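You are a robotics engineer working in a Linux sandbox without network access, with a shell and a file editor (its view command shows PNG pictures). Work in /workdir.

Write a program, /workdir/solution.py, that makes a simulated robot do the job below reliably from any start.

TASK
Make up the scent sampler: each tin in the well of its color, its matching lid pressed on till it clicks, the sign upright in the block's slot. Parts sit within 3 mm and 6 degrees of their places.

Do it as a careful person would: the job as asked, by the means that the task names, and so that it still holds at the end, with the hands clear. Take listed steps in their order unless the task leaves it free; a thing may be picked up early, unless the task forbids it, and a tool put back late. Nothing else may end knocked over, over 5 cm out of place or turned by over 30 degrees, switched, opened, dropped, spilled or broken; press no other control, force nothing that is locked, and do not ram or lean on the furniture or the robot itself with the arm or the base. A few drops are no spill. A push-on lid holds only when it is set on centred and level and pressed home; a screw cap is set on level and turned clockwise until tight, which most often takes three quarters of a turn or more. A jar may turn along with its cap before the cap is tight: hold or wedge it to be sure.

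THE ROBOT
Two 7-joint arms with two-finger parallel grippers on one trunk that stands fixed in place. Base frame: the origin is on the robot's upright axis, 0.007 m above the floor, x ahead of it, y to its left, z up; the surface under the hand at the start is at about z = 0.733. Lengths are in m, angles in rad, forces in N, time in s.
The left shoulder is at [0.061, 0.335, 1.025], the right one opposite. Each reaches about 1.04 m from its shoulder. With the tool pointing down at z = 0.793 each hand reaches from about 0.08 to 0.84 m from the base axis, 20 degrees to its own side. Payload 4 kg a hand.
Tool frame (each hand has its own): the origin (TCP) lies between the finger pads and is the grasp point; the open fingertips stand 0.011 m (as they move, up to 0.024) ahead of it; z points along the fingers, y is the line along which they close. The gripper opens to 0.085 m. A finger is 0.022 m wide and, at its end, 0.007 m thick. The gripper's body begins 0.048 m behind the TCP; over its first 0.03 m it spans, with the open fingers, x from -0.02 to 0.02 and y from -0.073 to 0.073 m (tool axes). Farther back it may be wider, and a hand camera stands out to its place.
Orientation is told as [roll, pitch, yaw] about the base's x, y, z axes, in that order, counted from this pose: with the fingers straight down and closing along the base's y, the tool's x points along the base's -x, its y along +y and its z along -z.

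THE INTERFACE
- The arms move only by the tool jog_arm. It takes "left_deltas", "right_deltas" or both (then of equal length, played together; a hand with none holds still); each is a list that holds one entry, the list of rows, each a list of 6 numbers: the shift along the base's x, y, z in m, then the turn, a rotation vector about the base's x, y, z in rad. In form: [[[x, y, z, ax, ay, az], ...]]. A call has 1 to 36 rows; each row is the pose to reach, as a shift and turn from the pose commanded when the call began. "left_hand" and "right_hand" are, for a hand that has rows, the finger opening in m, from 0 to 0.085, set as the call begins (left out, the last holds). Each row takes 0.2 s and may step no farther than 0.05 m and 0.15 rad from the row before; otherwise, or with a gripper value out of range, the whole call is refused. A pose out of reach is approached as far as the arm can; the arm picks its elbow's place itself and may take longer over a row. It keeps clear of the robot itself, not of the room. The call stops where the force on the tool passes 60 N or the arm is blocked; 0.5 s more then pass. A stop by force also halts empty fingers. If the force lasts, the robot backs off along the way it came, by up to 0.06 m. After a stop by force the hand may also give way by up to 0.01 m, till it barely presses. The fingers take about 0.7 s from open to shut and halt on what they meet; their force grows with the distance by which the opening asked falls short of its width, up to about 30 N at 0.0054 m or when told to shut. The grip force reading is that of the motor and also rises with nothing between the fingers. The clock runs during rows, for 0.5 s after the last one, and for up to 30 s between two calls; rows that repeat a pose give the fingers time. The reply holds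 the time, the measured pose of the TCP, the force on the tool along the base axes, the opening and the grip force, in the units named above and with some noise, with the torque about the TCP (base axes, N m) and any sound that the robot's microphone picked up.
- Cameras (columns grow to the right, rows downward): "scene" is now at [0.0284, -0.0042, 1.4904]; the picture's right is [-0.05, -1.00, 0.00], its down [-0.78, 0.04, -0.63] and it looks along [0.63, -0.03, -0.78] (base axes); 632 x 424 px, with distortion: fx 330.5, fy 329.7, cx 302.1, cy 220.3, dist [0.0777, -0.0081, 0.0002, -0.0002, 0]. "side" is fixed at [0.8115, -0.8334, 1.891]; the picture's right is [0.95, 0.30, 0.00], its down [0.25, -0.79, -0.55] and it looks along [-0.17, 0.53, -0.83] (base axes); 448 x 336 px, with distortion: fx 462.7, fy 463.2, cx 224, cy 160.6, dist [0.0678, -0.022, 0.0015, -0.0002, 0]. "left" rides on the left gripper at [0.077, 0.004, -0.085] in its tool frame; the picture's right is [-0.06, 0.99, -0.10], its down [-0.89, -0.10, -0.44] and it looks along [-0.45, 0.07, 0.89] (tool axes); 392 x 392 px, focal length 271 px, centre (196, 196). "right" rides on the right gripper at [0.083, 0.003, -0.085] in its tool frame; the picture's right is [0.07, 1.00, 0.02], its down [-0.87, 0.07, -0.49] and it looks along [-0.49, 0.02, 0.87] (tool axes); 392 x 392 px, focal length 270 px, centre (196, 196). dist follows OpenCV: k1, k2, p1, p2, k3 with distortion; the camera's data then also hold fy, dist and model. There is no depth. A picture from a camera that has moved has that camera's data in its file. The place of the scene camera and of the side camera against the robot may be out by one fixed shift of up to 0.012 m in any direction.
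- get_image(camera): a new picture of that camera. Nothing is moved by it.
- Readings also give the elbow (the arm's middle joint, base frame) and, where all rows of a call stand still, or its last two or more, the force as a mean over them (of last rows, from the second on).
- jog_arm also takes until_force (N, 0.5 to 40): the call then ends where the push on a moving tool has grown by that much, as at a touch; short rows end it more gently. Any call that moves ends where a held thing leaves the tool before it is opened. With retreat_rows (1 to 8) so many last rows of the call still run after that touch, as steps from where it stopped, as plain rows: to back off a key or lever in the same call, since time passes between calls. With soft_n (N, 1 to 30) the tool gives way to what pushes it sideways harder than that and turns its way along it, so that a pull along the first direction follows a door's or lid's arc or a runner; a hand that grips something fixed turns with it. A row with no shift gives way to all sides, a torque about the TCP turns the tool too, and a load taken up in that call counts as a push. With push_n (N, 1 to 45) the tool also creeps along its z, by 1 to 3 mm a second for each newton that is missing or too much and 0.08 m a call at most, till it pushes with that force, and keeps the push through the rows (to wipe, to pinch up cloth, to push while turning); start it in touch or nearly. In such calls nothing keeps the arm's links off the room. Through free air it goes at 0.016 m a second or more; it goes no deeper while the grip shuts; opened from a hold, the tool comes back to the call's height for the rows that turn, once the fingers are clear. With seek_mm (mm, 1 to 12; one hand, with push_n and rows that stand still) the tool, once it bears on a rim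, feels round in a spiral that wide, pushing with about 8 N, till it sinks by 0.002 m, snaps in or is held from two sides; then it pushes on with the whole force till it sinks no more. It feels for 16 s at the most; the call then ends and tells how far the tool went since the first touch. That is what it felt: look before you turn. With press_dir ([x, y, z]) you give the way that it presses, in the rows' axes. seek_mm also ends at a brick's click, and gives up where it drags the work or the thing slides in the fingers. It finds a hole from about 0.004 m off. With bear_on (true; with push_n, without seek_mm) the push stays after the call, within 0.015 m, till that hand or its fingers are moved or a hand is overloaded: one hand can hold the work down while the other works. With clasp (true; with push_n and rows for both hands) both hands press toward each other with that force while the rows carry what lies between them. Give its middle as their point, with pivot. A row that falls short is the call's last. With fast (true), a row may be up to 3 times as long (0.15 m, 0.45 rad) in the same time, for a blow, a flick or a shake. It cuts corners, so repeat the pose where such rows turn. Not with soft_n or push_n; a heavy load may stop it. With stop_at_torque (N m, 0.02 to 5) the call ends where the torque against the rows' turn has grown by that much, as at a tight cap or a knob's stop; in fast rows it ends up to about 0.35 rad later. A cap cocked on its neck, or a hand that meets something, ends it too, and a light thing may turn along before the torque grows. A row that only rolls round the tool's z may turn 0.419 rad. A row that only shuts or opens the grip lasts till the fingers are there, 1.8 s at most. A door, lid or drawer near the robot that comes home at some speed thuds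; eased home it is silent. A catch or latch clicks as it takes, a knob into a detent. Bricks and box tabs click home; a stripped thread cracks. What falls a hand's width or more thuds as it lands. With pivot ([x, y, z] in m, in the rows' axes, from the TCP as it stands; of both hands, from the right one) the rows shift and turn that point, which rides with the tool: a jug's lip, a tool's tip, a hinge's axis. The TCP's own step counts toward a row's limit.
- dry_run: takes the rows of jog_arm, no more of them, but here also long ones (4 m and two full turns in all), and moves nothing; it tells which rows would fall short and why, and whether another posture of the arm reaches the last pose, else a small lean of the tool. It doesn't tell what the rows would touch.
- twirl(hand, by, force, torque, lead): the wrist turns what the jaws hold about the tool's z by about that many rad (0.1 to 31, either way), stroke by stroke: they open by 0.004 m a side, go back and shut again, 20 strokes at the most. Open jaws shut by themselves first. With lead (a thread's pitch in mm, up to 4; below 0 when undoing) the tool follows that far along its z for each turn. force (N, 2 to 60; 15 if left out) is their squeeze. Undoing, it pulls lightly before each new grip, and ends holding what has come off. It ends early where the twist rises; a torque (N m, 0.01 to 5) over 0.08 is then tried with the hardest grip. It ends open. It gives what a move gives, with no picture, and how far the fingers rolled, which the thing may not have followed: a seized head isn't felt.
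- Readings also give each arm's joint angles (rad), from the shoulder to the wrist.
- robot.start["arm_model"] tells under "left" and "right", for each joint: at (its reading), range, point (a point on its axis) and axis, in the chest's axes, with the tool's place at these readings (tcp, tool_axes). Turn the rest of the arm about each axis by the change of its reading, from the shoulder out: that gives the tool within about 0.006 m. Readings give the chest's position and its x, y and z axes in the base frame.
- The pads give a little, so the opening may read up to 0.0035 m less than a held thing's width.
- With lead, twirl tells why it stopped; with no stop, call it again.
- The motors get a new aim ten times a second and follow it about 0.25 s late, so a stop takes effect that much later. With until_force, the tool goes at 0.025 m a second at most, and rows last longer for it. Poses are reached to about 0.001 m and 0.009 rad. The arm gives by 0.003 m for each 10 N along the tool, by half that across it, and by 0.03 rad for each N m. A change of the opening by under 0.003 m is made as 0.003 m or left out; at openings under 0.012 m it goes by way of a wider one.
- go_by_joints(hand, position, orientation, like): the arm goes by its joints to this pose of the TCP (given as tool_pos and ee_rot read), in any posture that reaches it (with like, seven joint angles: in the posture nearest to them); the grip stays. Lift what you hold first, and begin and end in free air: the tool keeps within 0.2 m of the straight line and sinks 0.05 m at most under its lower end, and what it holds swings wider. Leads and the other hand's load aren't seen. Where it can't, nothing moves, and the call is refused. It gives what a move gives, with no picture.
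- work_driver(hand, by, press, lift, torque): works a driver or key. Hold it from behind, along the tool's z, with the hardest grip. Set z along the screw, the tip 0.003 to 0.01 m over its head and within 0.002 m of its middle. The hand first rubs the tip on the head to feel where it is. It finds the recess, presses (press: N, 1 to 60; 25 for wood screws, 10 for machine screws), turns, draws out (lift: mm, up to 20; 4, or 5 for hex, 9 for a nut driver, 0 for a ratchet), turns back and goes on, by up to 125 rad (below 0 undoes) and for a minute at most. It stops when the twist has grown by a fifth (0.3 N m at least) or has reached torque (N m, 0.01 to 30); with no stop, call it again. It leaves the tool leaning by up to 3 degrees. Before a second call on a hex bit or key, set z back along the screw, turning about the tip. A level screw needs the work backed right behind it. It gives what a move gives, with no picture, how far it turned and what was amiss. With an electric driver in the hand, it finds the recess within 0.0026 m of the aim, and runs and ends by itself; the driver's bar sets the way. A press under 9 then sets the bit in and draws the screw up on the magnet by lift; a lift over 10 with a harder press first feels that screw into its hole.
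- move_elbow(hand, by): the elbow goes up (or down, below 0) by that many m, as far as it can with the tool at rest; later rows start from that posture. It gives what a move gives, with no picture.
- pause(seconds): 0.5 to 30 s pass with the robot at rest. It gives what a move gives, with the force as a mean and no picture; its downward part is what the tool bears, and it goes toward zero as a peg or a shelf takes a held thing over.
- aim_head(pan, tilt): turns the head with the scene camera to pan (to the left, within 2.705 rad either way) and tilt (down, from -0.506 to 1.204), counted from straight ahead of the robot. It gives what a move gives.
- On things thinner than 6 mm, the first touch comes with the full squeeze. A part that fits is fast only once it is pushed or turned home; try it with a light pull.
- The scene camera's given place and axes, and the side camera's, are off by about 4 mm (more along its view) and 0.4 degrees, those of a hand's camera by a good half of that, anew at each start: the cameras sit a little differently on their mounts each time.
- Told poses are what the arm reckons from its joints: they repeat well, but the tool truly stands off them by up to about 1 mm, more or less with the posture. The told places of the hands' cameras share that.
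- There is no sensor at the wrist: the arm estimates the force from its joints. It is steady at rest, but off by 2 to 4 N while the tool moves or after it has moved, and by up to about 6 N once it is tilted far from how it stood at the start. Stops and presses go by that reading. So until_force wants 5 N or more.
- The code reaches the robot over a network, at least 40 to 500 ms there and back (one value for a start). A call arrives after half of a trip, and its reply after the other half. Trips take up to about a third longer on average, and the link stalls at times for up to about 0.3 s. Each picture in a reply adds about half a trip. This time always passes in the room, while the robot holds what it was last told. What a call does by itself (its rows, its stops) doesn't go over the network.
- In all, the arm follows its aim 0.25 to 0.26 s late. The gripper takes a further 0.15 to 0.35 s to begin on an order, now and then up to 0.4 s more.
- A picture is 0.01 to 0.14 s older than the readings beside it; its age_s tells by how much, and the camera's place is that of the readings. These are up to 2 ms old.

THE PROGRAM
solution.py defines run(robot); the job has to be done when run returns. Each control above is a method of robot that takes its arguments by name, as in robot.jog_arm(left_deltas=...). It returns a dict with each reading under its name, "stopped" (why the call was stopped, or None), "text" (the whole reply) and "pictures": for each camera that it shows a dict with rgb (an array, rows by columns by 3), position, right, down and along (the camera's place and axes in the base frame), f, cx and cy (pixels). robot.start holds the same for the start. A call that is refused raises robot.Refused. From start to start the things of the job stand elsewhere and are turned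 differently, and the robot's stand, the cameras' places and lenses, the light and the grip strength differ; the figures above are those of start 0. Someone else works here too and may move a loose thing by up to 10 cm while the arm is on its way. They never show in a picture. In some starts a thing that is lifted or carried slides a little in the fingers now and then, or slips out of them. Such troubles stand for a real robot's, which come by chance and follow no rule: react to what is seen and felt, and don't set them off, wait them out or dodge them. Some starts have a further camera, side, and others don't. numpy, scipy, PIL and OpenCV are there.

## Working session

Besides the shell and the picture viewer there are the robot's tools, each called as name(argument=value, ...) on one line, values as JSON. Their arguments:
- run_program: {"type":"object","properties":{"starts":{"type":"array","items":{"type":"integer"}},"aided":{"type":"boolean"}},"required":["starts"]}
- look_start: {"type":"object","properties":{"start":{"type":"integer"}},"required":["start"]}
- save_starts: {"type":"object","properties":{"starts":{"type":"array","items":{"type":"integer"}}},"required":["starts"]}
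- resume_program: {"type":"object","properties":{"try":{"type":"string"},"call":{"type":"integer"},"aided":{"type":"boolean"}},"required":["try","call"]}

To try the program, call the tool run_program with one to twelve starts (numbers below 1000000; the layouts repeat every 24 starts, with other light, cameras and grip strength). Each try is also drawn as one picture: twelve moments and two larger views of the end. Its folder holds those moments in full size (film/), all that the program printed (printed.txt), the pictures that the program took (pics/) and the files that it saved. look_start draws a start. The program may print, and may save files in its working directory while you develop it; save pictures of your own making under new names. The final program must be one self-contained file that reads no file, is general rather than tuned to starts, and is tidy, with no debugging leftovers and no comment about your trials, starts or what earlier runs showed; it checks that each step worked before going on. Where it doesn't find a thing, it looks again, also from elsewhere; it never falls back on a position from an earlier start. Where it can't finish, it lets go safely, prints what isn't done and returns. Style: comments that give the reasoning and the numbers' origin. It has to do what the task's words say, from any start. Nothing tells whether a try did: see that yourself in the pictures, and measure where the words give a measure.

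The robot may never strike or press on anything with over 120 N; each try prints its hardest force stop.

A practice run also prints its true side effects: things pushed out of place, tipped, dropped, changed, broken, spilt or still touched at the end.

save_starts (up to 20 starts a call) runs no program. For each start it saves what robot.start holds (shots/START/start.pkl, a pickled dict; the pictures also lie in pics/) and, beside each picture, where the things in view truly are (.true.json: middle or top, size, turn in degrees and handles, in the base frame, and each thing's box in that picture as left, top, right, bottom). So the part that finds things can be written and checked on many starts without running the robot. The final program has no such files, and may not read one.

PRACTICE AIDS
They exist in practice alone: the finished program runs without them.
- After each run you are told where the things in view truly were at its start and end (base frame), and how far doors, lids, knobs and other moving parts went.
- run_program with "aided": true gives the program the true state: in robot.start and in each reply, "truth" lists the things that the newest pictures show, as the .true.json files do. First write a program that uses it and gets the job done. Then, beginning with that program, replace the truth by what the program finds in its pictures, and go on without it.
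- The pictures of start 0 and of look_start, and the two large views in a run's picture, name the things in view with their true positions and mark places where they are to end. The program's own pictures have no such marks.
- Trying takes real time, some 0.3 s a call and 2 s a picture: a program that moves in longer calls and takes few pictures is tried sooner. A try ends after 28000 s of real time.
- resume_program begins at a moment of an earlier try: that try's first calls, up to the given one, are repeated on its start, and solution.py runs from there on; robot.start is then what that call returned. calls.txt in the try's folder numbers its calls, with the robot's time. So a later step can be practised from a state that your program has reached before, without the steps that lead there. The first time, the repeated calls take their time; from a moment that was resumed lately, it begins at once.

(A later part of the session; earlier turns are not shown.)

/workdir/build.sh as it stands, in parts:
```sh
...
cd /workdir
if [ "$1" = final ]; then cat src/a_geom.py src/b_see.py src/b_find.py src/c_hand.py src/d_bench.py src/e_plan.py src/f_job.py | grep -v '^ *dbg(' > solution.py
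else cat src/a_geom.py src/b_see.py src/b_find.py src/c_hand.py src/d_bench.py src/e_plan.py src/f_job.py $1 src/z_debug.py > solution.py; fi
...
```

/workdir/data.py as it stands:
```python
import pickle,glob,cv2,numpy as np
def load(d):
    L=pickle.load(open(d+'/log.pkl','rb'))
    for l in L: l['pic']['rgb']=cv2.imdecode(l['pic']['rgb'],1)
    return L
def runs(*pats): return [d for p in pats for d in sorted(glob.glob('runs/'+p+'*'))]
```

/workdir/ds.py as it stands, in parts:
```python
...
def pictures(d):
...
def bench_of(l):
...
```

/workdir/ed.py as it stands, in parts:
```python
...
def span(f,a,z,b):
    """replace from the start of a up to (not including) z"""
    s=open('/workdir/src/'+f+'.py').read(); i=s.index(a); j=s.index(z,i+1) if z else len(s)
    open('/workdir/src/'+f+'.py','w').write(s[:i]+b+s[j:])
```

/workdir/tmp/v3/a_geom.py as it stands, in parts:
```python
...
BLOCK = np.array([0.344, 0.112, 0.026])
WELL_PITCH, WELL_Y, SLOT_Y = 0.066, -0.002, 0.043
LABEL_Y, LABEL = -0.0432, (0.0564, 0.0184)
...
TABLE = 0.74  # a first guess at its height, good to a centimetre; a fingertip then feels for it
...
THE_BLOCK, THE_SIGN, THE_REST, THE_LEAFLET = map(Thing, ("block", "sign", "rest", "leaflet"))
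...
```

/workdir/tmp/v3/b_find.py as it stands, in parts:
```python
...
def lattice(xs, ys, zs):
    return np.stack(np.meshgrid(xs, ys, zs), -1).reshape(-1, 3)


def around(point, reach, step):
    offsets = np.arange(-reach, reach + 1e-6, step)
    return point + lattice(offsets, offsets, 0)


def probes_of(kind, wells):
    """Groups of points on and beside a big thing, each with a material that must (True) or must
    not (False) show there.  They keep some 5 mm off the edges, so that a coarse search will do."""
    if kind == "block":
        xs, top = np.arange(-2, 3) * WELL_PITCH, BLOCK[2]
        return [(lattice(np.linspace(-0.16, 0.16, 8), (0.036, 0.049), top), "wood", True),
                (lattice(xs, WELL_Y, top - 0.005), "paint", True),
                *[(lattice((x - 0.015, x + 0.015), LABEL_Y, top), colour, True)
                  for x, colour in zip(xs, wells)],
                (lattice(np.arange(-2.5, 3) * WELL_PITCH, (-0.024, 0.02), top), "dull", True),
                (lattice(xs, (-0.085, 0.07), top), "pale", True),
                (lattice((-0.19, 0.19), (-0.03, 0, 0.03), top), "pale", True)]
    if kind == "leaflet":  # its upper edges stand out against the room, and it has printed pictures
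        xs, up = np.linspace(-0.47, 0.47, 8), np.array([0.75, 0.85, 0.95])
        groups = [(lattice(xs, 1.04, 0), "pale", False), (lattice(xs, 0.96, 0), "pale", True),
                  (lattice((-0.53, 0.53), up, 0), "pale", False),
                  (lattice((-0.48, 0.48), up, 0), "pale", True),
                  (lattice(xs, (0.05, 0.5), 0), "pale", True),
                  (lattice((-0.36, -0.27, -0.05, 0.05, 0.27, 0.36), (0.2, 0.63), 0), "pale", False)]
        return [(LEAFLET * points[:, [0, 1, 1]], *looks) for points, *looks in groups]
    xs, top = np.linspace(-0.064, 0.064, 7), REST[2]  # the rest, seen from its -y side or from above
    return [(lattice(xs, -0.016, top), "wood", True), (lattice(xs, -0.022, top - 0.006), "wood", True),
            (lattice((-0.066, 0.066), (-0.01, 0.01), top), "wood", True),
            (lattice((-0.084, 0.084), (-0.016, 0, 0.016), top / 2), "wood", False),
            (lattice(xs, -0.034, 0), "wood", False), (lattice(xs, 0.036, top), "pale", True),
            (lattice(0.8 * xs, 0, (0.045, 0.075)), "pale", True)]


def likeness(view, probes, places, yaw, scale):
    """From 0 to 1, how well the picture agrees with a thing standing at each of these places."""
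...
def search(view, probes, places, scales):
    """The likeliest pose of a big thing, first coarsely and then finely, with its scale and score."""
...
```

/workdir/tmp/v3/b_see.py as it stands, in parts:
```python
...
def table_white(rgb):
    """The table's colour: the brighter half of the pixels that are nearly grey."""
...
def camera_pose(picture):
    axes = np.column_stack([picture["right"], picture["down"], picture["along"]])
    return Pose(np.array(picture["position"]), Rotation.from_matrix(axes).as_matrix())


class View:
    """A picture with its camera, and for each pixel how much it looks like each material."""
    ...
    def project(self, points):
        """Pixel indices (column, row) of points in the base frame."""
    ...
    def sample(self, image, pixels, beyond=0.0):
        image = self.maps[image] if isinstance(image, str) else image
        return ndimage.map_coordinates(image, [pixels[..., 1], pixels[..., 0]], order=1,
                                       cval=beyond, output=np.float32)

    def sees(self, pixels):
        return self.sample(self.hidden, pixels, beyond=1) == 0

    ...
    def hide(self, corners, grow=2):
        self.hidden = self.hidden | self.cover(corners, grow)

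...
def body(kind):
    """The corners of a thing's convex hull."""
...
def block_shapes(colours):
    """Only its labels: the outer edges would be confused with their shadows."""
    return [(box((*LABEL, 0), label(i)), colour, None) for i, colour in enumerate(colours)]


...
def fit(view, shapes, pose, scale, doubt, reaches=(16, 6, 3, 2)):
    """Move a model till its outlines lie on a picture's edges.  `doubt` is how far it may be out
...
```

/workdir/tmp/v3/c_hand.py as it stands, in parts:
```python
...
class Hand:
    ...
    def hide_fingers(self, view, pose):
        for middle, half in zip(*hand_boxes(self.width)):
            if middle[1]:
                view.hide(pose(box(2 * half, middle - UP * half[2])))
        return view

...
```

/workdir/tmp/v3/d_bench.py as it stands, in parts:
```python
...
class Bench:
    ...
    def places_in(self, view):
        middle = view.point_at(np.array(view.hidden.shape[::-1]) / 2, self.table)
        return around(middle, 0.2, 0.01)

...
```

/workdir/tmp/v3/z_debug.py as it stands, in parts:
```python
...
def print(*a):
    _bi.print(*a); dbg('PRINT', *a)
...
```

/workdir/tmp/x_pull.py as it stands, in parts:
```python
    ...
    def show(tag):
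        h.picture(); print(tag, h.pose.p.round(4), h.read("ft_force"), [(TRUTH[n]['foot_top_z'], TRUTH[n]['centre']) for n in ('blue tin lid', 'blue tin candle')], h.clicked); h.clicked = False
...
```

View /workdir/tmp/z.png

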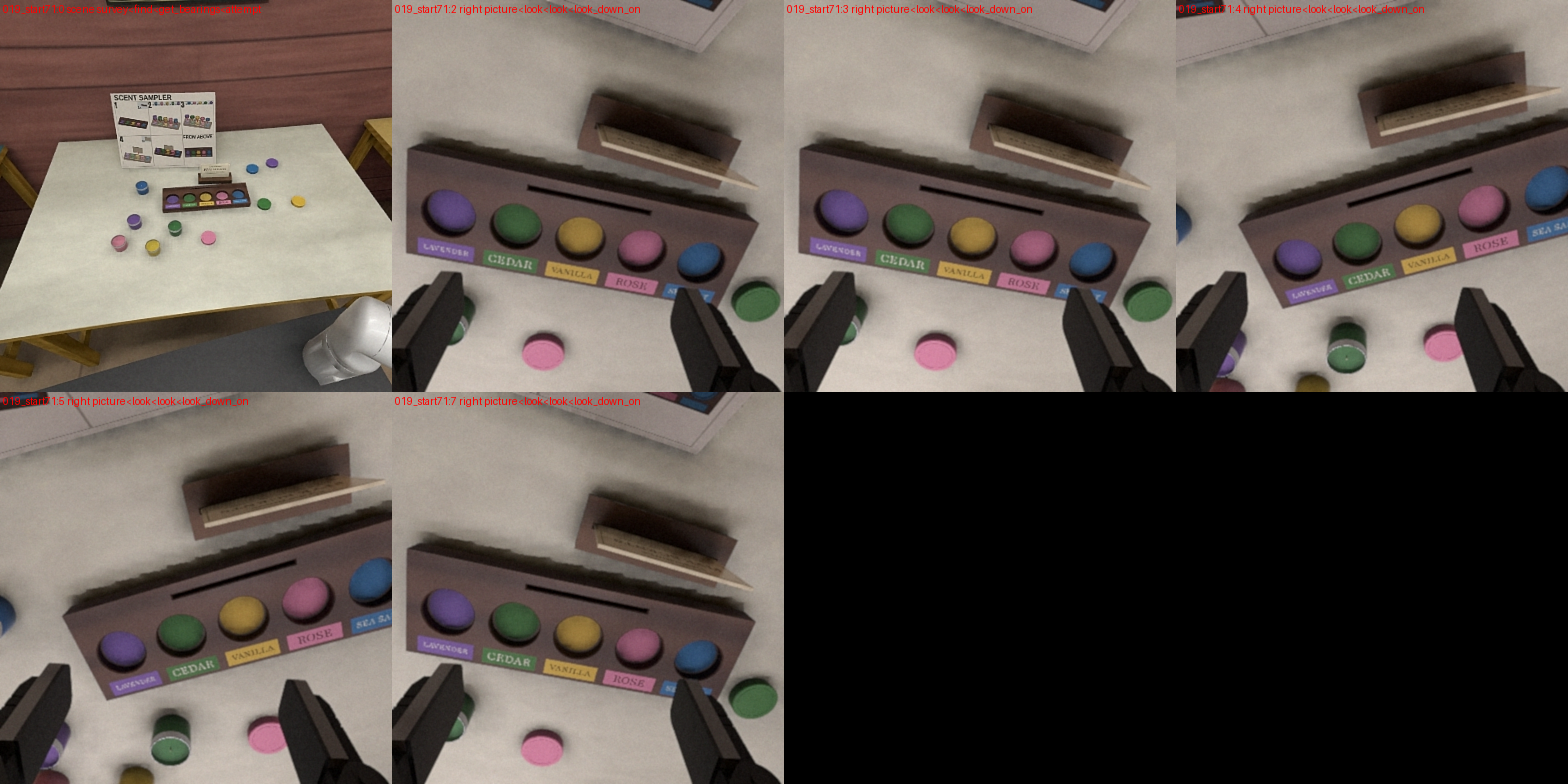

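```bash
cd /workdir && cat lib.py ds.py | head -90; cat t_blk.py; ls runs | wc -l; ls runs | sed 's/_.*//' | uniq -c | tr '\n' ' '; nproc
```

```text
from data import *
for f in ('a_geom','b_see','b_find','c_hand','d_bench','e_plan','f_job'): exec(open(f'src/{f}.py').read())
np.set_printoptions(precision=2,suppress=True,linewidth=200)
def hand_of(l): s=l['state']; return Pose(np.array(s[l['cam']+'_tool_pos']),turn(*s[l['cam']+'_ee_rot']))
def true_pose(t): return Pose(np.r_[t['centre'][:2],t['foot_top_z'][0]],turn(yaw=np.radians(t['yaw'])))
def draw(view,items,k=2,gamma=0.7):
    im=cv2.resize((255*(view.picture['rgb']/255.)**gamma).astype(np.uint8),None,fx=k,fy=k,interpolation=cv2.INTER_CUBIC)
    for shapes,pose,scale in items:
        P,N,sh,m,_=scan_model(view,shapes,pose,scale,2)
        if not len(P): continue
        f,o=best_edges(sh,m,2)
        for u,ff,oo in zip(view.project(pose(P*scale)),f,o):
            cv2.circle(im,tuple(np.round((u+0.5)*k-0.5).astype(int).tolist()),1,(0,255,0) if ff and abs(oo)<1.2 else (255,0,0),-1)
    return im
def show(ims,n=3):
    ims=list(ims)+[np.zeros_like(ims[0])]*(-len(ims)%n)
    cv2.imwrite('tmp/z.png',np.vstack([np.hstack(ims[i:i+n]) for i in range(0,len(ims),n)])[...,::-1])
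def dbg(*a): pass
# dataset helper: per run, calibrated hands and truth-based bench
from lib import *
import re,os
NAME=lambda p:{'tin': f'{p.colour} tin candle', 'lid': f'{p.colour} tin lid', 'sign': 'sampler sign'}[p.kind]
class FakeHand(Hand):
    def __init__(s,side): s.side=side; s.mount=None
def pictures(d):
    L=load(d); H={}
    pads={}
    for ln in open(d+'/trace.txt'):
        if ln.startswith('PADS') and float(ln.split()[-1])>0.6: pads[ln.split()[1]]=np.array(eval(re.search(r'\[.*\]',ln).group()))/1e3
    for i,l in enumerate(L):
        c=l['cam']
        if c=='scene' or c not in pads: continue
        h=H.setdefault(c,FakeHand(c)); h.reply=l['state']
        if 'calibrat' in l['tag']:
            rel=[hand_of(m).inverse()@camera_pose(m['pic']) for m in L if m['cam']==c]
            h.bracket=Pose(np.median([r.p for r in rel],0),Rotation.from_matrix([r.R for r in rel]).mean().as_matrix())
            h.mount=Pose(-pads[c])@h.bracket; h.white=table_white(l['pic']['rgb']); continue
        pose=camera_pose(l['pic'])@h.bracket.inverse()
        yield i,l,h,pose,(lambda l=l,h=h,pose=pose: View(l['pic'],pose@h.mount,h.white))
def bench_of(l):
    T=l['T']; b=Bench(); blk=T['sampler block']; b.scale=max(blk['size'][:2])/BLOCK[0]; b.things[THE_BLOCK]=true_pose(blk); b.table=b.things[THE_BLOCK].p[2]
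    b.wells=list(COLOURS); b.measured=True
    for k in RADIUS:
        for c in COLOURS:
            p=Thing(k,c)
            if NAME(p) in T:
                b.things[p]=true_pose(T[NAME(p)])
                if np.linalg.norm(b.things[p].p-b.seat(p).p)<0.0035: b.done.add(p)
    return b
import sys
from ds import *
from multiprocessing import Pool
def variants(w):
    lab=lambda o:[(box((*LABEL,0),label(i)),c,o) for i,c in enumerate(w)]
    out=[(body('block'),None,'pale')]
    out2=[(body('block'),'dull','pale')]
    top=[(box(BLOCK*(1,1,0),UP*BLOCK[2]),'dull','pale')]
    return dict(dull=lab('dull'),none=lab(None),out=out2,top=top,both=lab(None)+out2)
def one(d):
    R=[]; rng=np.random.default_rng(0)
    for i,l,h,pose,mk in pictures(d):
        if not('sight_seat' in l['tag'] or 'in_place' in l['tag']) or i>62: continue
        b=bench_of(l); v=h.hide_fingers(mk(),pose)
        for p in b.things:
            if p.kind in RADIUS and (p in b.done or np.linalg.norm(b.things[p].p-pose.p)<0.06): v.hide(b.hull(p),3)
        true=b.things[THE_BLOCK]; E={}; prior=true.shifted(np.r_[rng.normal(size=2)*.002,0])
        for n,sh in variants(b.wells).items():
            q,_,s=fit(v,sh,prior,b.scale,(.003,.003,.001,0,0,.01,0),(10,5,3,2)); at=true.inverse()(np.r_[pose.p[:2],b.table])
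            E[n]=np.r_[((q(at)-true(at))@turn(yaw=pose.angles[2])*1e3)[:2],s]
        R.append((d[5:]+f':{i}',E))
    return R
if __name__=='__main__':
    R=sum(Pool(2).map(one,runs('009','01')),[])
    for n in R[0][1]:
        A=np.array([x[1][n] for x in R]); ok=A[:,2]>0.3; D=(A-np.array([x[1]['none'] for x in R]))[ok&(np.array([x[1]['none'][2] for x in R])>.6)]
        print(n,len(A),ok.sum(),A[ok].mean(0),A[ok].std(0),np.abs(A[ok]).max(0),np.percentile(A[:,2],[0,2,5,50]),'vs none',D.mean(0),D.std(0))
    for x in R:
        if x[1]['none'][2]<0.5 or x[1]['both'][2]<0.5 or np.abs(x[1]['both'][:2]).max()>2: print(x[0],*[f'{n}{e}' for n,e in x[1].items()])
73
      1 003       1 004       1 005       2 006       7 007      10 008       4 009       8 010       4 011      12 012       1 013       1 014       1 015       1 016       1 017      12 018       6 019 2
```

```bash
cd /workdir && cat data.py; cat > t_m.py <<'E'
import sys
from ds import *
def per(view,probes,pose,scale):
    out=[]
    for points,material,wanted in probes:
        px=view.project(pose(scale*points)); a=np.abs(view.sample(material,px)-(not wanted)); out.append(np.where(view.sees(px),a,.5).mean())
    return np.array(out)
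for d in runs('01'):
    if not os.path.exists(d+'/log.pkl'): continue
    for i,l,h,pose,mk in pictures(d):
        if 'look_down_on' not in l['tag'] or i>7: continue
        if 'sampler block' not in l['T']: continue
        b=bench_of(l); v=h.hide_fingers(mk(),pose); t=b.things[THE_BLOCK]
        pr=probes_of('block',['paint']*5)
        px=v.project(t(b.scale*pr[0][0])); rgb=np.stack([v.sample(v.rgb[...,c],px) for c in range(3)],-1)[v.sees(px)]
        print(d[5:],i,per(v,pr,t,b.scale).round(1),per(v,pr,t,b.scale).mean().round(2),cv2.cvtColor(np.median(rgb,0)[None,None],cv2.COLOR_RGB2HSV).ravel(),h.white)
E
OMP_NUM_THREADS=1 python3 t_m.py
```

```text
import pickle,glob,cv2,numpy as np
def load(d):
    L=pickle.load(open(d+'/log.pkl','rb'))
    for l in L: l['pic']['rgb']=cv2.imdecode(l['pic']['rgb'],1)
    return L
def runs(*pats): return [d for p in pats for d in sorted(glob.glob('runs/'+p+'*'))]
010_start26 2 [0.5 1.  1.  1.  1.  1.  0.8 0.7 1.  1. ] 0.9 [19.36  0.19  0.65] [176. 156. 157.]
010_start27 2 [1.  1.  1.  0.8 1.  1.  1.  0.9 0.8 0.9] 0.94 [11.74  0.38  0.48] [135. 131. 124.]
010_start28 2 [0.7 0.9 1.  0.7 1.  1.  0.5 0.9 0.6 0.9] 0.82 [6.79 0.22 0.53] [171. 165. 136.]
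010_start28 6 [0.7 0.7 1.  0.3 1.  0.8 0.5 0.8 0.4 0.9] 0.72 [11.02  0.24  0.49] [171. 165. 136.]
010_start32 2 [0.8 1.  1.  0.8 1.  1.  0.7 1.  0.8 0.8] 0.89 [13.13  0.24  0.48] [244. 252. 211.]
010_start34 2 [1.  1.  0.8 0.7 1.  1.  1.  1.  0.9 1. ] 0.94 [20.16  0.26  0.49] [243. 227. 215.]
010_start39 2 [0.7 0.9 0.8 0.8 1.  1.  0.8 1.  0.4 0.6] 0.79 [13.01  0.2   0.49] [187. 181. 146.]
010_start40 2 [0.9 1.  1.  1.  1.  1.  1.  0.8 1.  1. ] 0.97 [24.37  0.35  0.57] [147. 137. 135.]
011_start0 2 [0.6 1.  1.  0.8 1.  1.  1.  1.  0.5 1. ] 0.88 [13.72  0.2   0.51] [205. 221. 214.]
011_start13 2 [0.7 1.  0.5 1.  1.  1.  0.5 1.  0.4 1. ] 0.81 [25.9   0.21  0.56] [184. 160. 155.]
011_start26 2 [0.6 1.  1.  1.  1.  1.  0.8 1.  1.  1. ] 0.94 [15.98  0.22  0.6 ] [179. 159. 159.]
011_start7 2 [1.  1.  1.  0.7 1.  1.  1.  1.  1.  0.6] 0.92 [19.05  0.29  0.39] [203. 213. 189.]
012_start26 2 [0.7 1.  1.  1.  1.  1.  1.  1.  1.  1. ] 0.96 [14.52  0.22  0.6 ] [179. 159. 159.]
012_start29 2 [0.8 1.  0.9 1.  1.  1.  1.  1.  1.  0.9] 0.96 [8.94 0.21 0.55] [226. 189. 175.]
012_start4 2 [0.4 1.  0.9 0.9 1.  1.  0.9 1.  0.6 0.7] 0.83 [20.28  0.16  0.47] [217. 209. 198.]
012_start40 2 [0.9 1.  1.  1.  1.  1.  1.  0.7 1.  1. ] 0.95 [26.24  0.36  0.6 ] [146. 136. 135.]
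012_start5 2 [0.8 1.  1.  0.8 1.  1.  1.  0.9 1.  0.8] 0.91 [25.53  0.25  0.59] [158. 153. 145.]
012_start51 2 [1.  1.  1.  0.5 1.  1.  1.  0.9 0.9 0.8] 0.91 [12.14  0.34  0.4 ] [201. 206. 187.]
012_start54 2 [0.5 1.  1.  1.  1.  1.  0.5 1.  0.7 0.7] 0.84 [8.99 0.17 0.48] [225. 210. 193.]
012_start59 2 [0.6 1.  0.7 0.9 1.  1.  1.  0.9 0.4 0.8] 0.83 [22.58  0.17  0.53] [210. 210. 167.]
012_start60 2 [0.8 1.  0.7 0.5 1.  1.  0.8 1.  0.5 0.8] 0.8 [15.42  0.22  0.56] [169. 171. 149.]
012_start62 2 [0.6 1.  0.9 0.9 1.  1.  0.8 1.  0.4 0.8] 0.83 [6.64 0.15 0.55] [174. 174. 172.]
012_start63 2 [0.7 1.  1.  0.9 1.  1.  0.8 1.  0.8 0.9] 0.91 [14.52  0.23  0.47] [156. 151. 142.]
012_start9 2 [0.8 1.  0.5 1.  1.  1.  0.8 1.  0.8 0.7] 0.85 [15.42  0.2   0.55] [212. 204. 187.]
018_start26 2 [0.7 1.  1.  1.  1.  1.  0.8 1.  1.  1. ] 0.94 [15.48  0.21  0.61] [179. 159. 159.]
018_start40 2 [0.9 1.  1.  1.  1.  1.  1.  0.7 1.  1. ] 0.95 [26.61  0.36  0.59] [146. 136. 135.]
018_start49 2 [0.9 1.  0.8 1.  1.  1.  1.  0.9 0.6 1. ] 0.92 [13.97  0.24  0.46] [163. 169. 152.]
018_start56 2 [0.9 1.  1.  0.9 1.  1.  1.  1.  1.  1. ] 0.97 [15.6   0.28  0.54] [198. 200. 162.]
018_start58 2 [0.8 1.  0.9 0.8 1.  1.  1.  1.  0.8 0.9] 0.93 [10.8   0.23  0.52] [158. 151. 140.]
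018_start63 2 [0.8 1.  1.  0.9 1.  1.  0.9 1.  0.8 0.9] 0.93 [12.55  0.24  0.45] [156. 151. 143.]
018_start65 2 [1.  1.  0.8 0.8 1.  1.  1.  1.  0.8 0.8] 0.92 [20.37  0.42  0.4 ] [137. 137. 133.]
018_start66 2 [0.9 1.  1.  0.6 1.  1.  1.  1.  1.  0.7] 0.91 [26.7   0.28  0.5 ] [200. 192. 172.]
018_start67 2 [0.7 1.  0.7 0.7 1.  1.  0.9 1.  0.9 0.9] 0.88 [19.69  0.19  0.57] [166. 157. 150.]
018_start68 2 [0.9 1.  1.  0.8 1.  1.  0.8 1.  0.6 0.7] 0.87 [14.3   0.24  0.54] [169. 157. 127.]
018_start69 2 [0.6 1.  0.8 0.4 1.  1.  0.8 1.  0.4 0.8] 0.77 [6.85 0.16 0.46] [177. 184. 164.]
018_start70 2 [0.3 1.  0.6 1.  1.  1.  0.8 1.  0.5 0.9] 0.81 [6.82 0.14 0.58] [179. 168. 168.]
019_start71 2 [0.1 1.  0.8 0.8 1.  1.  0.5 0.7 0.4 0.6] 0.68 [346.55   0.15   0.45] [189. 179. 168.]
019_start71 3 [0.  1.  0.9 0.8 1.  1.  0.5 0.6 0.4 0.6] 0.68 [351.29   0.12   0.46] [189. 179. 168.]
019_start71 4 [0.1 1.  0.9 0.8 1.  1.  0.6 0.6 0.5 0.7] 0.72 [349.92   0.15   0.47] [189. 179. 168.]
019_start71 5 [0.1 1.  1.  0.8 1.  1.  0.6 0.6 0.5 0.7] 0.72 [347.59   0.16   0.45] [189. 179. 168.]
019_start71 7 [0.  1.  0.9 0.8 1.  1.  0.5 0.7 0.4 0.6] 0.69 [347.     0.15   0.44] [189. 179. 168.]
```

```bash
cd /workdir && grep -h '^REST' runs/01[0-8]*/trace.txt | awk '{print $NF}' | sort -n | tr '\n' ' '; echo; for k in block leaflet rest; do echo $k; for d in runs/01*; do [ -f $d/trace.txt ] && grep -m1 "^SEARCH $k" $d/trace.txt; done | awk '{print $NF}' | sort -n | tr '\n' ' '; echo; done; ls shots | wc -l; ls shots | sort -n | tr '\n' ' '; cat t_survey.py
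```

```text
0.268 0.425 0.425 0.444 0.444 0.467 0.518 0.549 0.549 0.556 0.562 0.566 0.57 0.572 0.572 0.575 0.575 0.575 0.579 0.592 0.595 0.601 0.617 0.62 0.621 0.623 0.623 0.638 0.642 0.642 0.646 0.651 0.654 0.656 0.657 0.661 0.661 0.669 0.669 0.67 0.675 0.678 0.679 0.68 0.68 0.681 0.686 0.687 0.689 0.692 0.693 0.693 0.695 0.703 0.703 0.718 0.718 0.723 0.73 0.736 0.763 0.771 0.79 0.811 0.817 0.824 0.831 0.836 0.838 0.851 0.855 0.858 0.867 0.91 0.928 0.933 0.935 0.939 0.948 0.953 0.955 0.955 0.956 0.957 0.971 0.971 0.974 0.975 0.976 0.981 0.981 0.983 0.987 0.988 
block
0.966 0.976 0.977 0.98 0.98 0.98 0.981 0.983 0.984 0.989 0.99 0.99 0.99 0.991 0.991 0.993 0.995 0.998 0.999 0.999 0.999 0.999 0.999 0.999 0.999 1.0 1.0 1.0 1.0 1.0 1.0 1.0 1.0 1.0 1.0 1.0 1.0 1.0 1.0 1.0 1.0 1.0 
leaflet
0.935 0.937 0.939 0.941 0.949 0.95 0.95 0.953 0.954 0.955 0.956 0.956 0.956 0.956 0.956 0.956 0.956 0.957 0.957 0.957 0.958 0.958 0.958 0.959 0.96 0.961 0.962 0.963 0.964 0.964 0.964 0.964 0.965 0.965 0.966 0.966 0.967 0.967 0.969 0.972 0.973 0.979 
rest
0.912 0.918 0.927 0.929 0.929 0.929 0.929 0.93 0.94 0.961 0.963 0.963 0.963 0.963 0.969 0.972 0.975 0.979 0.986 0.987 0.992 0.992 0.994 0.994 0.995 0.995 0.997 0.998 0.999 1.0 1.0 1.0 1.0 1.0 1.0 1.0 1.0 1.0 1.0 1.0 1.0 1.0 
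24
0 1 2 3 4 5 6 7 8 9 10 11 12 13 14 15 16 17 18 19 20 21 22 23 from lib import *
import time
TOP=lattice(np.arange(0.25,1.05,0.012),np.arange(-0.7,0.7,0.012),0)
for d in runs('006','007','008'):
    L=load(d); l=L[0]; T=l['T']; s0=T['sampler block']['size'][0]/0.344; v=View(l['pic'],camera_pose(l['pic']),table_white(l['pic']['rgb'])); B0=true_pose(T['sampler block']); t0=time.time()
    B,s,sc=search(v,'block',TOP+UP*0.738,(0.94,1,1.06)); B,s,sh=fit(v,shapes_of('block'),B,s,[.01,.01,0,0,0,.03,.03],(4,3,2))
    o=f'{d[5:]:12} blk {sc:.2f} {sh:.2f} {(B.p-B0.p)[:2]*1e3//1} {np.degrees(wrap(B.yaw-B0.yaw)):.1f} {s/s0:.3f}'
    B,_,sh=fit(v,shapes_of('block'),Pose(v.point_at(v.project(B(label(2)*s)),B0.p[2]+BLOCK[2]*s0),B0.R)@Pose(-label(2)*s0),s0,[.01,.01,0,0,0,0,0],(4,3,2)); v.camera=v.camera.shifted(B0.p-B.p); z=B0.p[2]; s=s0
    t=L[-1]['T']['leaflet']; P0=true_pose(t)@Pose(np.array([0,-t['size'][1]/2,0]))
    P,_,sc=search(v,'leaflet',TOP+UP*z,(s,)); P,_,sh=fit(v,shapes_of('leaflet'),P,s,[.02,.02,0,0,0,.1,0],(5,3,2)); o+=f' leaf {sc:.2f} {(P.p-P0.p)[:2]*1e3//1} {np.degrees(wrap(P.yaw-P0.yaw)):.0f}'
    v.hide(P(body('leaflet')*s*[1,.93,.93]+LEAFLET*[0,.07,.07]),0); v.hide(B0(body('block')*s),0)
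    S0=true_pose(T['sampler sign']); S,_,sc=search(v,'rest',TOP+UP*z,(s,)); o+=f' rest {sc:.2f} {(S.p-S0.p)[:2]*1e3//1} {np.degrees(wrap(2*(S.yaw-S0.yaw))/2):.0f}'
    v.hide(S(body('rest')*s),0); m=[]; e=[]; third=0; low=1
    for c in COLOURS:
        C=[]
        for b in blobs(v,c,5):
            ps={k:pose_at(v,b,k,np.eye(3),z,s) for k in RADIUS}
            if v.sample('pale',v.project(ps['lid'](ring(0.06,0,16)))).mean()<0.3: continue
            C.append((ps,{k:overlap(b,painted(v,k,ps[k],s)&(v.hidden==0)) for k in RADIUS}))
        tp,lp=[true_pose(T[f'{c} tin {n}']).p for n in('candle','lid')]
        a=min(C,key=lambda x:np.linalg.norm(x[0]['tin'].p-tp)); b=min(C,key=lambda x:np.linalg.norm(x[0]['lid'].p-lp))
        m.append(a[1]['tin']+b[1]['lid']-a[1]['lid']-b[1]['tin']); e+=[np.linalg.norm(a[0]['tin'].p-tp),np.linalg.norm(b[0]['lid'].p-lp)]; low=min(low,a[1]['tin'],b[1]['lid'])
        third=max([third]+[max(x[1].values()) for x in C if x is not a and x is not b])
    print(o,f'| margin {min(m):.2f} low {low:.2f} third {third:.2f} err {max(e)*1e3:.0f} t {time.time()-t0:.1f}')
```

```bash
cd /workdir && cat ed.py && cp -r src tmp/v4 && python3 - <<'E'
from ed import *
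span('src/b_find.py','''    if kind == "block":
        xs, top''','''    if kind == "leaflet":  # its upper''','''    if kind == "block":  # sheen may take the brown out of its wood, so it is known by its colours
        xs, top = np.arange(-2, 3) * WELL_PITCH, BLOCK[2]
        return [(lattice(xs, WELL_Y, top - 0.005), "paint", True),
                (lattice(np.arange(-2.5, 3) * WELL_PITCH, (-0.024, 0.02), top), "dull", True),
                (lattice(np.linspace(-0.16, 0.16, 8), (0.036, 0.049), top), "dull", True),
                *[(lattice(x + np.array([-0.022, 0, 0.022]), LABEL_Y + np.array([-0.004, 0.004]), top),
                   colour, True) for x, colour in zip(xs, wells)],
                *[(lattice(end * WELL_PITCH, (WELL_Y, LABEL_Y), top), "paint", False) for end in (-3, 3)],
                (lattice((-0.2, -0.1, 0, 0.1, 0.2), (-0.095, 0.095), top / 2), "pale", True)]
''')
E
cat > t_m2.py <<'E'
import sys
from ds import *
from multiprocessing import Pool
def one(d):
    out=[]
    if not os.path.exists(d+'/log.pkl'): return out
    l=load(d)[0]
    if l['cam']=='scene' and 'sampler block' in l['T']:
        b=bench_of(l); t=b.things[THE_BLOCK]
        v=View(l['pic'],camera_pose(l['pic']),table_white(l['pic']['rgb'])); pl=lattice(np.arange(0.25, 1.05, 0.012), np.arange(-0.7, 0.7, 0.012), TABLE); pr=probes_of('block',['paint']*5)
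        p,s,sc=search(v,pr,pl,(.94,1,1.06)); v.hide(p(s*body('block')),3); v.maps['paint']=v.maps['paint']*(v.hidden==0); v.hidden=v.hidden*0
        out.append(f"{d[5:]} head {sc:.2f} e {np.linalg.norm((p.p-t.p)[:2])*1e3:.0f} false {search(v,pr,pl,(1,))[2]:.2f}")
    for i,l,h,pose,mk in pictures(d):
        if 'look_down_on' not in l['tag'] or i>7 or 'sampler block' not in l['T']: continue
        b=bench_of(l); v=h.hide_fingers(mk(),pose); t=b.things[THE_BLOCK]; pr=probes_of('block',['paint']*5)
        p,s,sc=search(v,pr,b.places_in(v),(.94,1,1.06))
        sh=max(likeness(v,pr,around(t((e*WELL_PITCH*b.scale,0,0)),.009,.003),t.yaw,b.scale).max() for e in(-1,1))
        q,s2,share=fit(v, block_shapes(['paint']*5), p,s,(0.005, 0.005, 0, 0, 0.005, 0.03, 0.03), (10, 5, 3, 3, 2))
        out.append(f"| {i} {sc:.2f} shifted {sh:.2f} e {np.linalg.norm((q.p-t.p)[:2])*1e3:.0f} {s2/b.scale:.3f} {share:.2f}")
    return out
for o in Pool(2).imap(one,runs('01')):
    if o: print(*o)
E
OMP_NUM_THREADS=1 python3 t_m2.py
```

```text
def sub(f,a,b,n=1):
    s=open('/workdir/src/'+f+'.py').read()
    assert s.count(a)>=1,(f,a[:60])
    open('/workdir/src/'+f+'.py','w').write(s.replace(a,b,n))
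def span(f,a,z,b):
    """replace from the start of a up to (not including) z"""
    s=open('/workdir/src/'+f+'.py').read(); i=s.index(a); j=s.index(z,i+1) if z else len(s)
    open('/workdir/src/'+f+'.py','w').write(s[:i]+b+s[j:])
010_start26 head 1.00 e 16 false 0.68 | 2 0.93 shifted 0.75 e 1 0.996 1.00
010_start27 head 0.98 e 14 false 0.78 | 2 0.99 shifted 0.82 e 2 1.002 0.96
010_start28 head 0.99 e 17 false 0.67 | 2 0.90 shifted 0.81 e 2 1.007 0.94 | 6 0.84 shifted 0.71 e 1 1.011 0.45
010_start29 head 1.00 e 6 false 0.47
010_start32 head 0.99 e 10 false 0.71 | 2 0.96 shifted 0.82 e 0 0.999 1.00
010_start34 head 0.99 e 15 false 0.76 | 2 0.99 shifted 0.79 e 1 0.999 1.00
010_start39 head 1.00 e 11 false 0.76 | 2 0.90 shifted 0.83 e 0 1.001 1.00
010_start40 head 1.00 e 8 false 0.78 | 2 0.99 shifted 0.80 e 0 1.000 1.00
011_start0 head 1.00 e 17 false 0.74 | 2 0.97 shifted 0.81 e 1 1.000 0.90
011_start13 head 1.00 e 11 false 0.66 | 2 0.88 shifted 0.77 e 1 1.004 0.90
011_start26 head 1.00 e 16 false 0.66 | 2 0.97 shifted 0.78 e 1 0.995 1.00
011_start7 head 0.98 e 6 false 0.60 | 2 0.99 shifted 0.83 e 2 0.999 0.95
012_start26 head 1.00 e 16 false 0.66 | 2 0.97 shifted 0.78 e 1 1.000 1.00
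012_start29 head 1.00 e 6 false 0.46 | 2 0.97 shifted 0.79 e 1 1.003 0.99
012_start4 head 0.99 e 20 false 0.73 | 2 0.90 shifted 0.83 e 0 1.005 0.98
012_start40 head 1.00 e 8 false 0.78 | 2 0.98 shifted 0.79 e 0 1.000 0.99
012_start5 head 1.00 e 20 false 0.79 | 2 0.96 shifted 0.82 e 1 0.995 1.00
012_start51 head 0.98 e 9 false 0.74 | 2 0.97 shifted 0.83 e 1 1.005 1.00
012_start54 head 1.00 e 14 false 0.76 | 2 0.91 shifted 0.85 e 2 1.000 0.91
012_start59 head 1.00 e 13 false 0.76 | 2 0.91 shifted 0.83 e 1 0.996 0.91
012_start60 head 1.00 e 18 false 0.69 | 2 0.94 shifted 0.81 e 1 0.999 0.95
012_start62 head 1.00 e 16 false 0.68 | 2 0.91 shifted 0.82 e 0 1.001 0.97
012_start63 head 1.00 e 16 false 0.67 | 2 0.96 shifted 0.86 e 1 1.001 0.94
012_start9 head 1.00 e 18 false 0.75 | 2 0.92 shifted 0.83 e 1 1.002 1.00Traceback (most recent call last):
  File "<stdin>", line 2, in <module>
  File "/workdir/ed.py", line 7, in span
    s=open('/workdir/src/'+f+'.py').read(); i=s.index(a); j=s.index(z,i+1) if z else len(s)
      ~~~~^^^^^^^^^^^^^^^^^^^^^^^^^
FileNotFoundError: [Errno 2] No such file or directory: '/workdir/src/src/b_find.py.py'
multiprocessing.pool.RemoteTraceback: 
"""
Traceback (most recent call last):
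  File "/workdir/t_m2.py", line 7, in one
    l=load(d)[0]
      ~~~~~~~^^^
IndexError: list index out of range
"""

The above exception was the direct cause of the following exception:

Traceback (most recent call last):
  File "/workdir/t_m2.py", line 21, in <module>
    for o in Pool(2).imap(one,runs('01')):
             ~~~~~~~~~~~~^^^^^^^^^^^^^^^^
IndexError: list index out of range
```

save_starts(starts=[500,501,502,503,504,505,506,507,508,509,510,511,512,513,514,515,516,517,518,519])

```text
shots/500: start.pkl, pics/000_scene.true.json, pics/000_right.true.json, pics/000_left.true.json, pics/000_side.true.json
shots/501: start.pkl, pics/000_scene.true.json, pics/000_right.true.json, pics/000_left.true.json, pics/000_side.true.json
shots/502: start.pkl, pics/000_scene.true.json, pics/000_right.true.json, pics/000_left.true.json, pics/000_side.true.json
shots/503: start.pkl, pics/000_scene.true.json, pics/000_right.true.json, pics/000_left.true.json, pics/000_side.true.json
shots/504: start.pkl, pics/000_scene.true.json, pics/000_right.true.json, pics/000_left.true.json, pics/000_side.true.json
shots/505: start.pkl, pics/000_scene.true.json, pics/000_right.true.json, pics/000_left.true.json, pics/000_side.true.json
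shots/506: start.pkl, pics/000_scene.true.json, pics/000_right.true.json, pics/000_left.true.json, pics/000_side.true.json
shots/507: start.pkl, pics/000_scene.true.json, pics/000_right.true.json, pics/000_left.true.json, pics/000_side.true.json
shots/508: start.pkl, pics/000_scene.true.json, pics/000_right.true.json, pics/000_left.true.json, pics/000_side.true.json
shots/509: start.pkl, pics/000_scene.true.json, pics/000_right.true.json, pics/000_left.true.json, pics/000_side.true.json
shots/510: start.pkl, pics/000_scene.true.json, pics/000_right.true.json, pics/000_left.true.json, pics/000_side.true.json
shots/511: start.pkl, pics/000_scene.true.json, pics/000_right.true.json, pics/000_left.true.json, pics/000_side.true.json
shots/512: start.pkl, pics/000_scene.true.json, pics/000_right.true.json, pics/000_left.true.json, pics/000_side.true.json
shots/513: start.pkl, pics/000_scene.true.json, pics/000_right.true.json, pics/000_left.true.json, pics/000_side.true.json
shots/514: start.pkl, pics/000_scene.true.json, pics/000_right.true.json, pics/000_left.true.json, pics/000_side.true.json
shots/515: start.pkl, pics/000_scene.true.json, pics/000_right.true.json, pics/000_left.true.json, pics/000_side.true.json
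shots/516: start.pkl, pics/000_scene.true.json, pics/000_right.true.json, pics/000_left.true.json, pics/000_side.true.json
shots/517: start.pkl, pics/000_scene.true.json, pics/000_right.true.json, pics/000_left.true.json, pics/000_side.true.json
shots/518: start.pkl, pics/000_scene.true.json, pics/000_right.true.json, pics/000_left.true.json, pics/000_side.true.json
shots/519: start.pkl, pics/000_scene.true.json, pics/000_right.true.json, pics/000_left.true.json, pics/000_side.true.json
```

```bash
cd /workdir && python3 - <<'E'
from ed import *
span('b_find','''    if kind == "block":
        xs, top''','''    if kind == "leaflet":  # its upper''','''    if kind == "block":  # sheen may take the brown out of its wood, so it is known by its colours
        xs, top = np.arange(-2, 3) * WELL_PITCH, BLOCK[2]
        return [(lattice(xs, WELL_Y, top - 0.005), "paint", True),
                (lattice(np.arange(-2.5, 3) * WELL_PITCH, (-0.024, 0.02), top), "dull", True),
                (lattice(np.linspace(-0.16, 0.16, 8), (0.036, 0.049), top), "dull", True),
                *[(lattice(x + np.array([-0.022, 0, 0.022]), LABEL_Y + np.array([-0.004, 0.004]), top),
                   colour, True) for x, colour in zip(xs, wells)],
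                *[(lattice(end * WELL_PITCH, (WELL_Y, LABEL_Y), top), "paint", False) for end in (-3, 3)],
                (lattice((-0.2, -0.1, 0, 0.1, 0.2), (-0.095, 0.095), top / 2), "pale", True)]
''')
E
sed -i "s/    l=load(d)\[0\]/    if not load(d): return out\n    l=load(d)[0]/" t_m2.py; OMP_NUM_THREADS=1 python3 t_m2.py
```

```text
010_start26 head 0.98 e 17 false 0.76 | 2 0.95 shifted 0.75 e 1 0.997 1.00
010_start27 head 0.98 e 16 false 0.81 | 2 0.95 shifted 0.75 e 2 1.002 0.96
010_start28 head 1.00 e 13 false 0.68 | 2 0.91 shifted 0.76 e 2 1.006 0.94 | 6 0.84 shifted 0.66 e 15 0.951 0.29
010_start29 head 1.00 e 4 false 0.30
010_start32 head 0.98 e 10 false 0.78 | 2 0.92 shifted 0.75 e 0 0.999 1.00
010_start34 head 0.98 e 15 false 0.87 | 2 0.97 shifted 0.72 e 1 0.999 1.00
010_start39 head 0.99 e 11 false 0.76 | 2 0.86 shifted 0.82 e 0 1.001 1.00
010_start40 head 0.98 e 10 false 0.83 | 2 0.97 shifted 0.74 e 0 1.000 1.00
011_start0 head 1.00 e 15 false 0.75 | 2 0.99 shifted 0.74 e 1 1.000 0.90
011_start13 head 0.99 e 13 false 0.71 | 2 0.90 shifted 0.73 e 1 1.004 0.90
011_start26 head 0.98 e 17 false 0.76 | 2 0.98 shifted 0.77 e 1 0.996 1.00
011_start7 head 0.99 e 7 false 0.67 | 2 0.97 shifted 0.75 e 2 0.999 0.95
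012_start26 head 0.98 e 17 false 0.77 | 2 0.98 shifted 0.77 e 1 1.000 1.00
012_start29 head 1.00 e 4 false 0.13 | 2 0.97 shifted 0.77 e 1 1.003 0.99
012_start4 head 1.00 e 18 false 0.78 | 2 0.89 shifted 0.77 e 0 1.005 0.98
012_start40 head 0.98 e 10 false 0.83 | 2 0.95 shifted 0.73 e 0 1.000 0.99
012_start5 head 1.00 e 17 false 0.82 | 2 0.94 shifted 0.76 e 1 0.996 1.00
012_start51 head 0.97 e 12 false 0.72 | 2 0.92 shifted 0.76 e 1 1.005 1.00
012_start54 head 1.00 e 14 false 0.82 | 2 0.91 shifted 0.79 e 2 0.999 0.91
012_start59 head 0.99 e 13 false 0.86 | 2 0.89 shifted 0.77 e 1 0.996 0.91
012_start60 head 0.98 e 18 false 0.62 | 2 0.91 shifted 0.73 e 1 0.998 0.95
012_start62 head 1.00 e 13 false 0.75 | 2 0.91 shifted 0.77 e 0 1.001 0.97
012_start63 head 0.98 e 18 false 0.74 | 2 0.97 shifted 0.74 e 1 1.001 0.94
012_start9 head 1.00 e 15 false 0.81 | 2 0.89 shifted 0.80 e 1 1.002 1.00
018_start26 head 0.98 e 17 false 0.76 | 2 0.98 shifted 0.77 e 0 0.999 1.00
018_start40 head 0.98 e 10 false 0.83 | 2 0.96 shifted 0.72 e 0 1.000 1.00
018_start49 head 0.98 e 3 false 0.77 | 2 0.92 shifted 0.78 e 1 1.000 0.89
018_start56 head 0.97 e 6 false 0.77 | 2 0.98 shifted 0.72 e 2 0.997 1.00
018_start58 head 0.98 e 10 false 0.80 | 2 0.96 shifted 0.71 e 1 1.002 1.00
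018_start63 head 0.98 e 18 false 0.74 | 2 0.97 shifted 0.75 e 0 1.001 0.94
018_start65 head 0.97 e 4 false 0.78 | 2 0.93 shifted 0.74 e 2 1.001 1.00
018_start66 head 1.00 e 2 false 0.82 | 2 0.96 shifted 0.76 e 1 1.001 1.00
018_start67 head 0.98 e 10 false 0.82 | 2 0.92 shifted 0.76 e 1 1.004 0.92
018_start68 head 0.96 e 12 false 0.83 | 2 0.90 shifted 0.81 e 1 0.997 0.98
018_start69 head 0.98 e 4 false 0.87 | 2 0.92 shifted 0.75 e 2 1.001 0.90
018_start70 head 1.00 e 2 false 0.80 | 2 0.94 shifted 0.77 e 1 0.997 0.95
019_start71 head 0.97 e 8 false 0.79 | 2 0.81 shifted 0.72 e 14 0.989 0.57 | 3 0.80 shifted 0.72 e 1 0.998 0.83 | 4 0.86 shifted 0.70 e 1 0.998 0.85 | 5 0.86 shifted 0.69 e 1 0.998 0.86 | 7 0.81 shifted 0.73 e 1 0.997 0.84
```

```bash
cd /workdir && cat > t_maps.py <<'E'
import sys
from ds import *
ims=[]
for a in sys.argv[1:]:
    r,k=a.split(':')
    for i,l,h,pose,mk in pictures('runs/'+r):
        if i==int(k):
            v=mk(); ims.append((np.clip(v.rgb,0,1)**.8*255).astype(np.uint8))
            pal=dict(purple=(160,0,255),green=(0,255,0),yellow=(255,255,0),pink=(255,100,180),blue=(0,120,255))
            ims.append(np.clip(sum(v.maps[c][...,None]*np.array(pal[c]) for c in pal),0,255).astype(np.uint8))
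            ims.append((np.stack([v.maps['wood'],v.maps['dull'],v.maps['pale']],-1)*255).astype(np.uint8))
            ims.append(cv2.applyColorMap((np.clip(v.saturation/.6,0,1)*255).astype(np.uint8),cv2.COLORMAP_JET)[...,::-1])
show(ims,4)
E
python3 t_maps.py 019_start71:2 010_start39:2 018_start68:2
```

```text
(no output)
```

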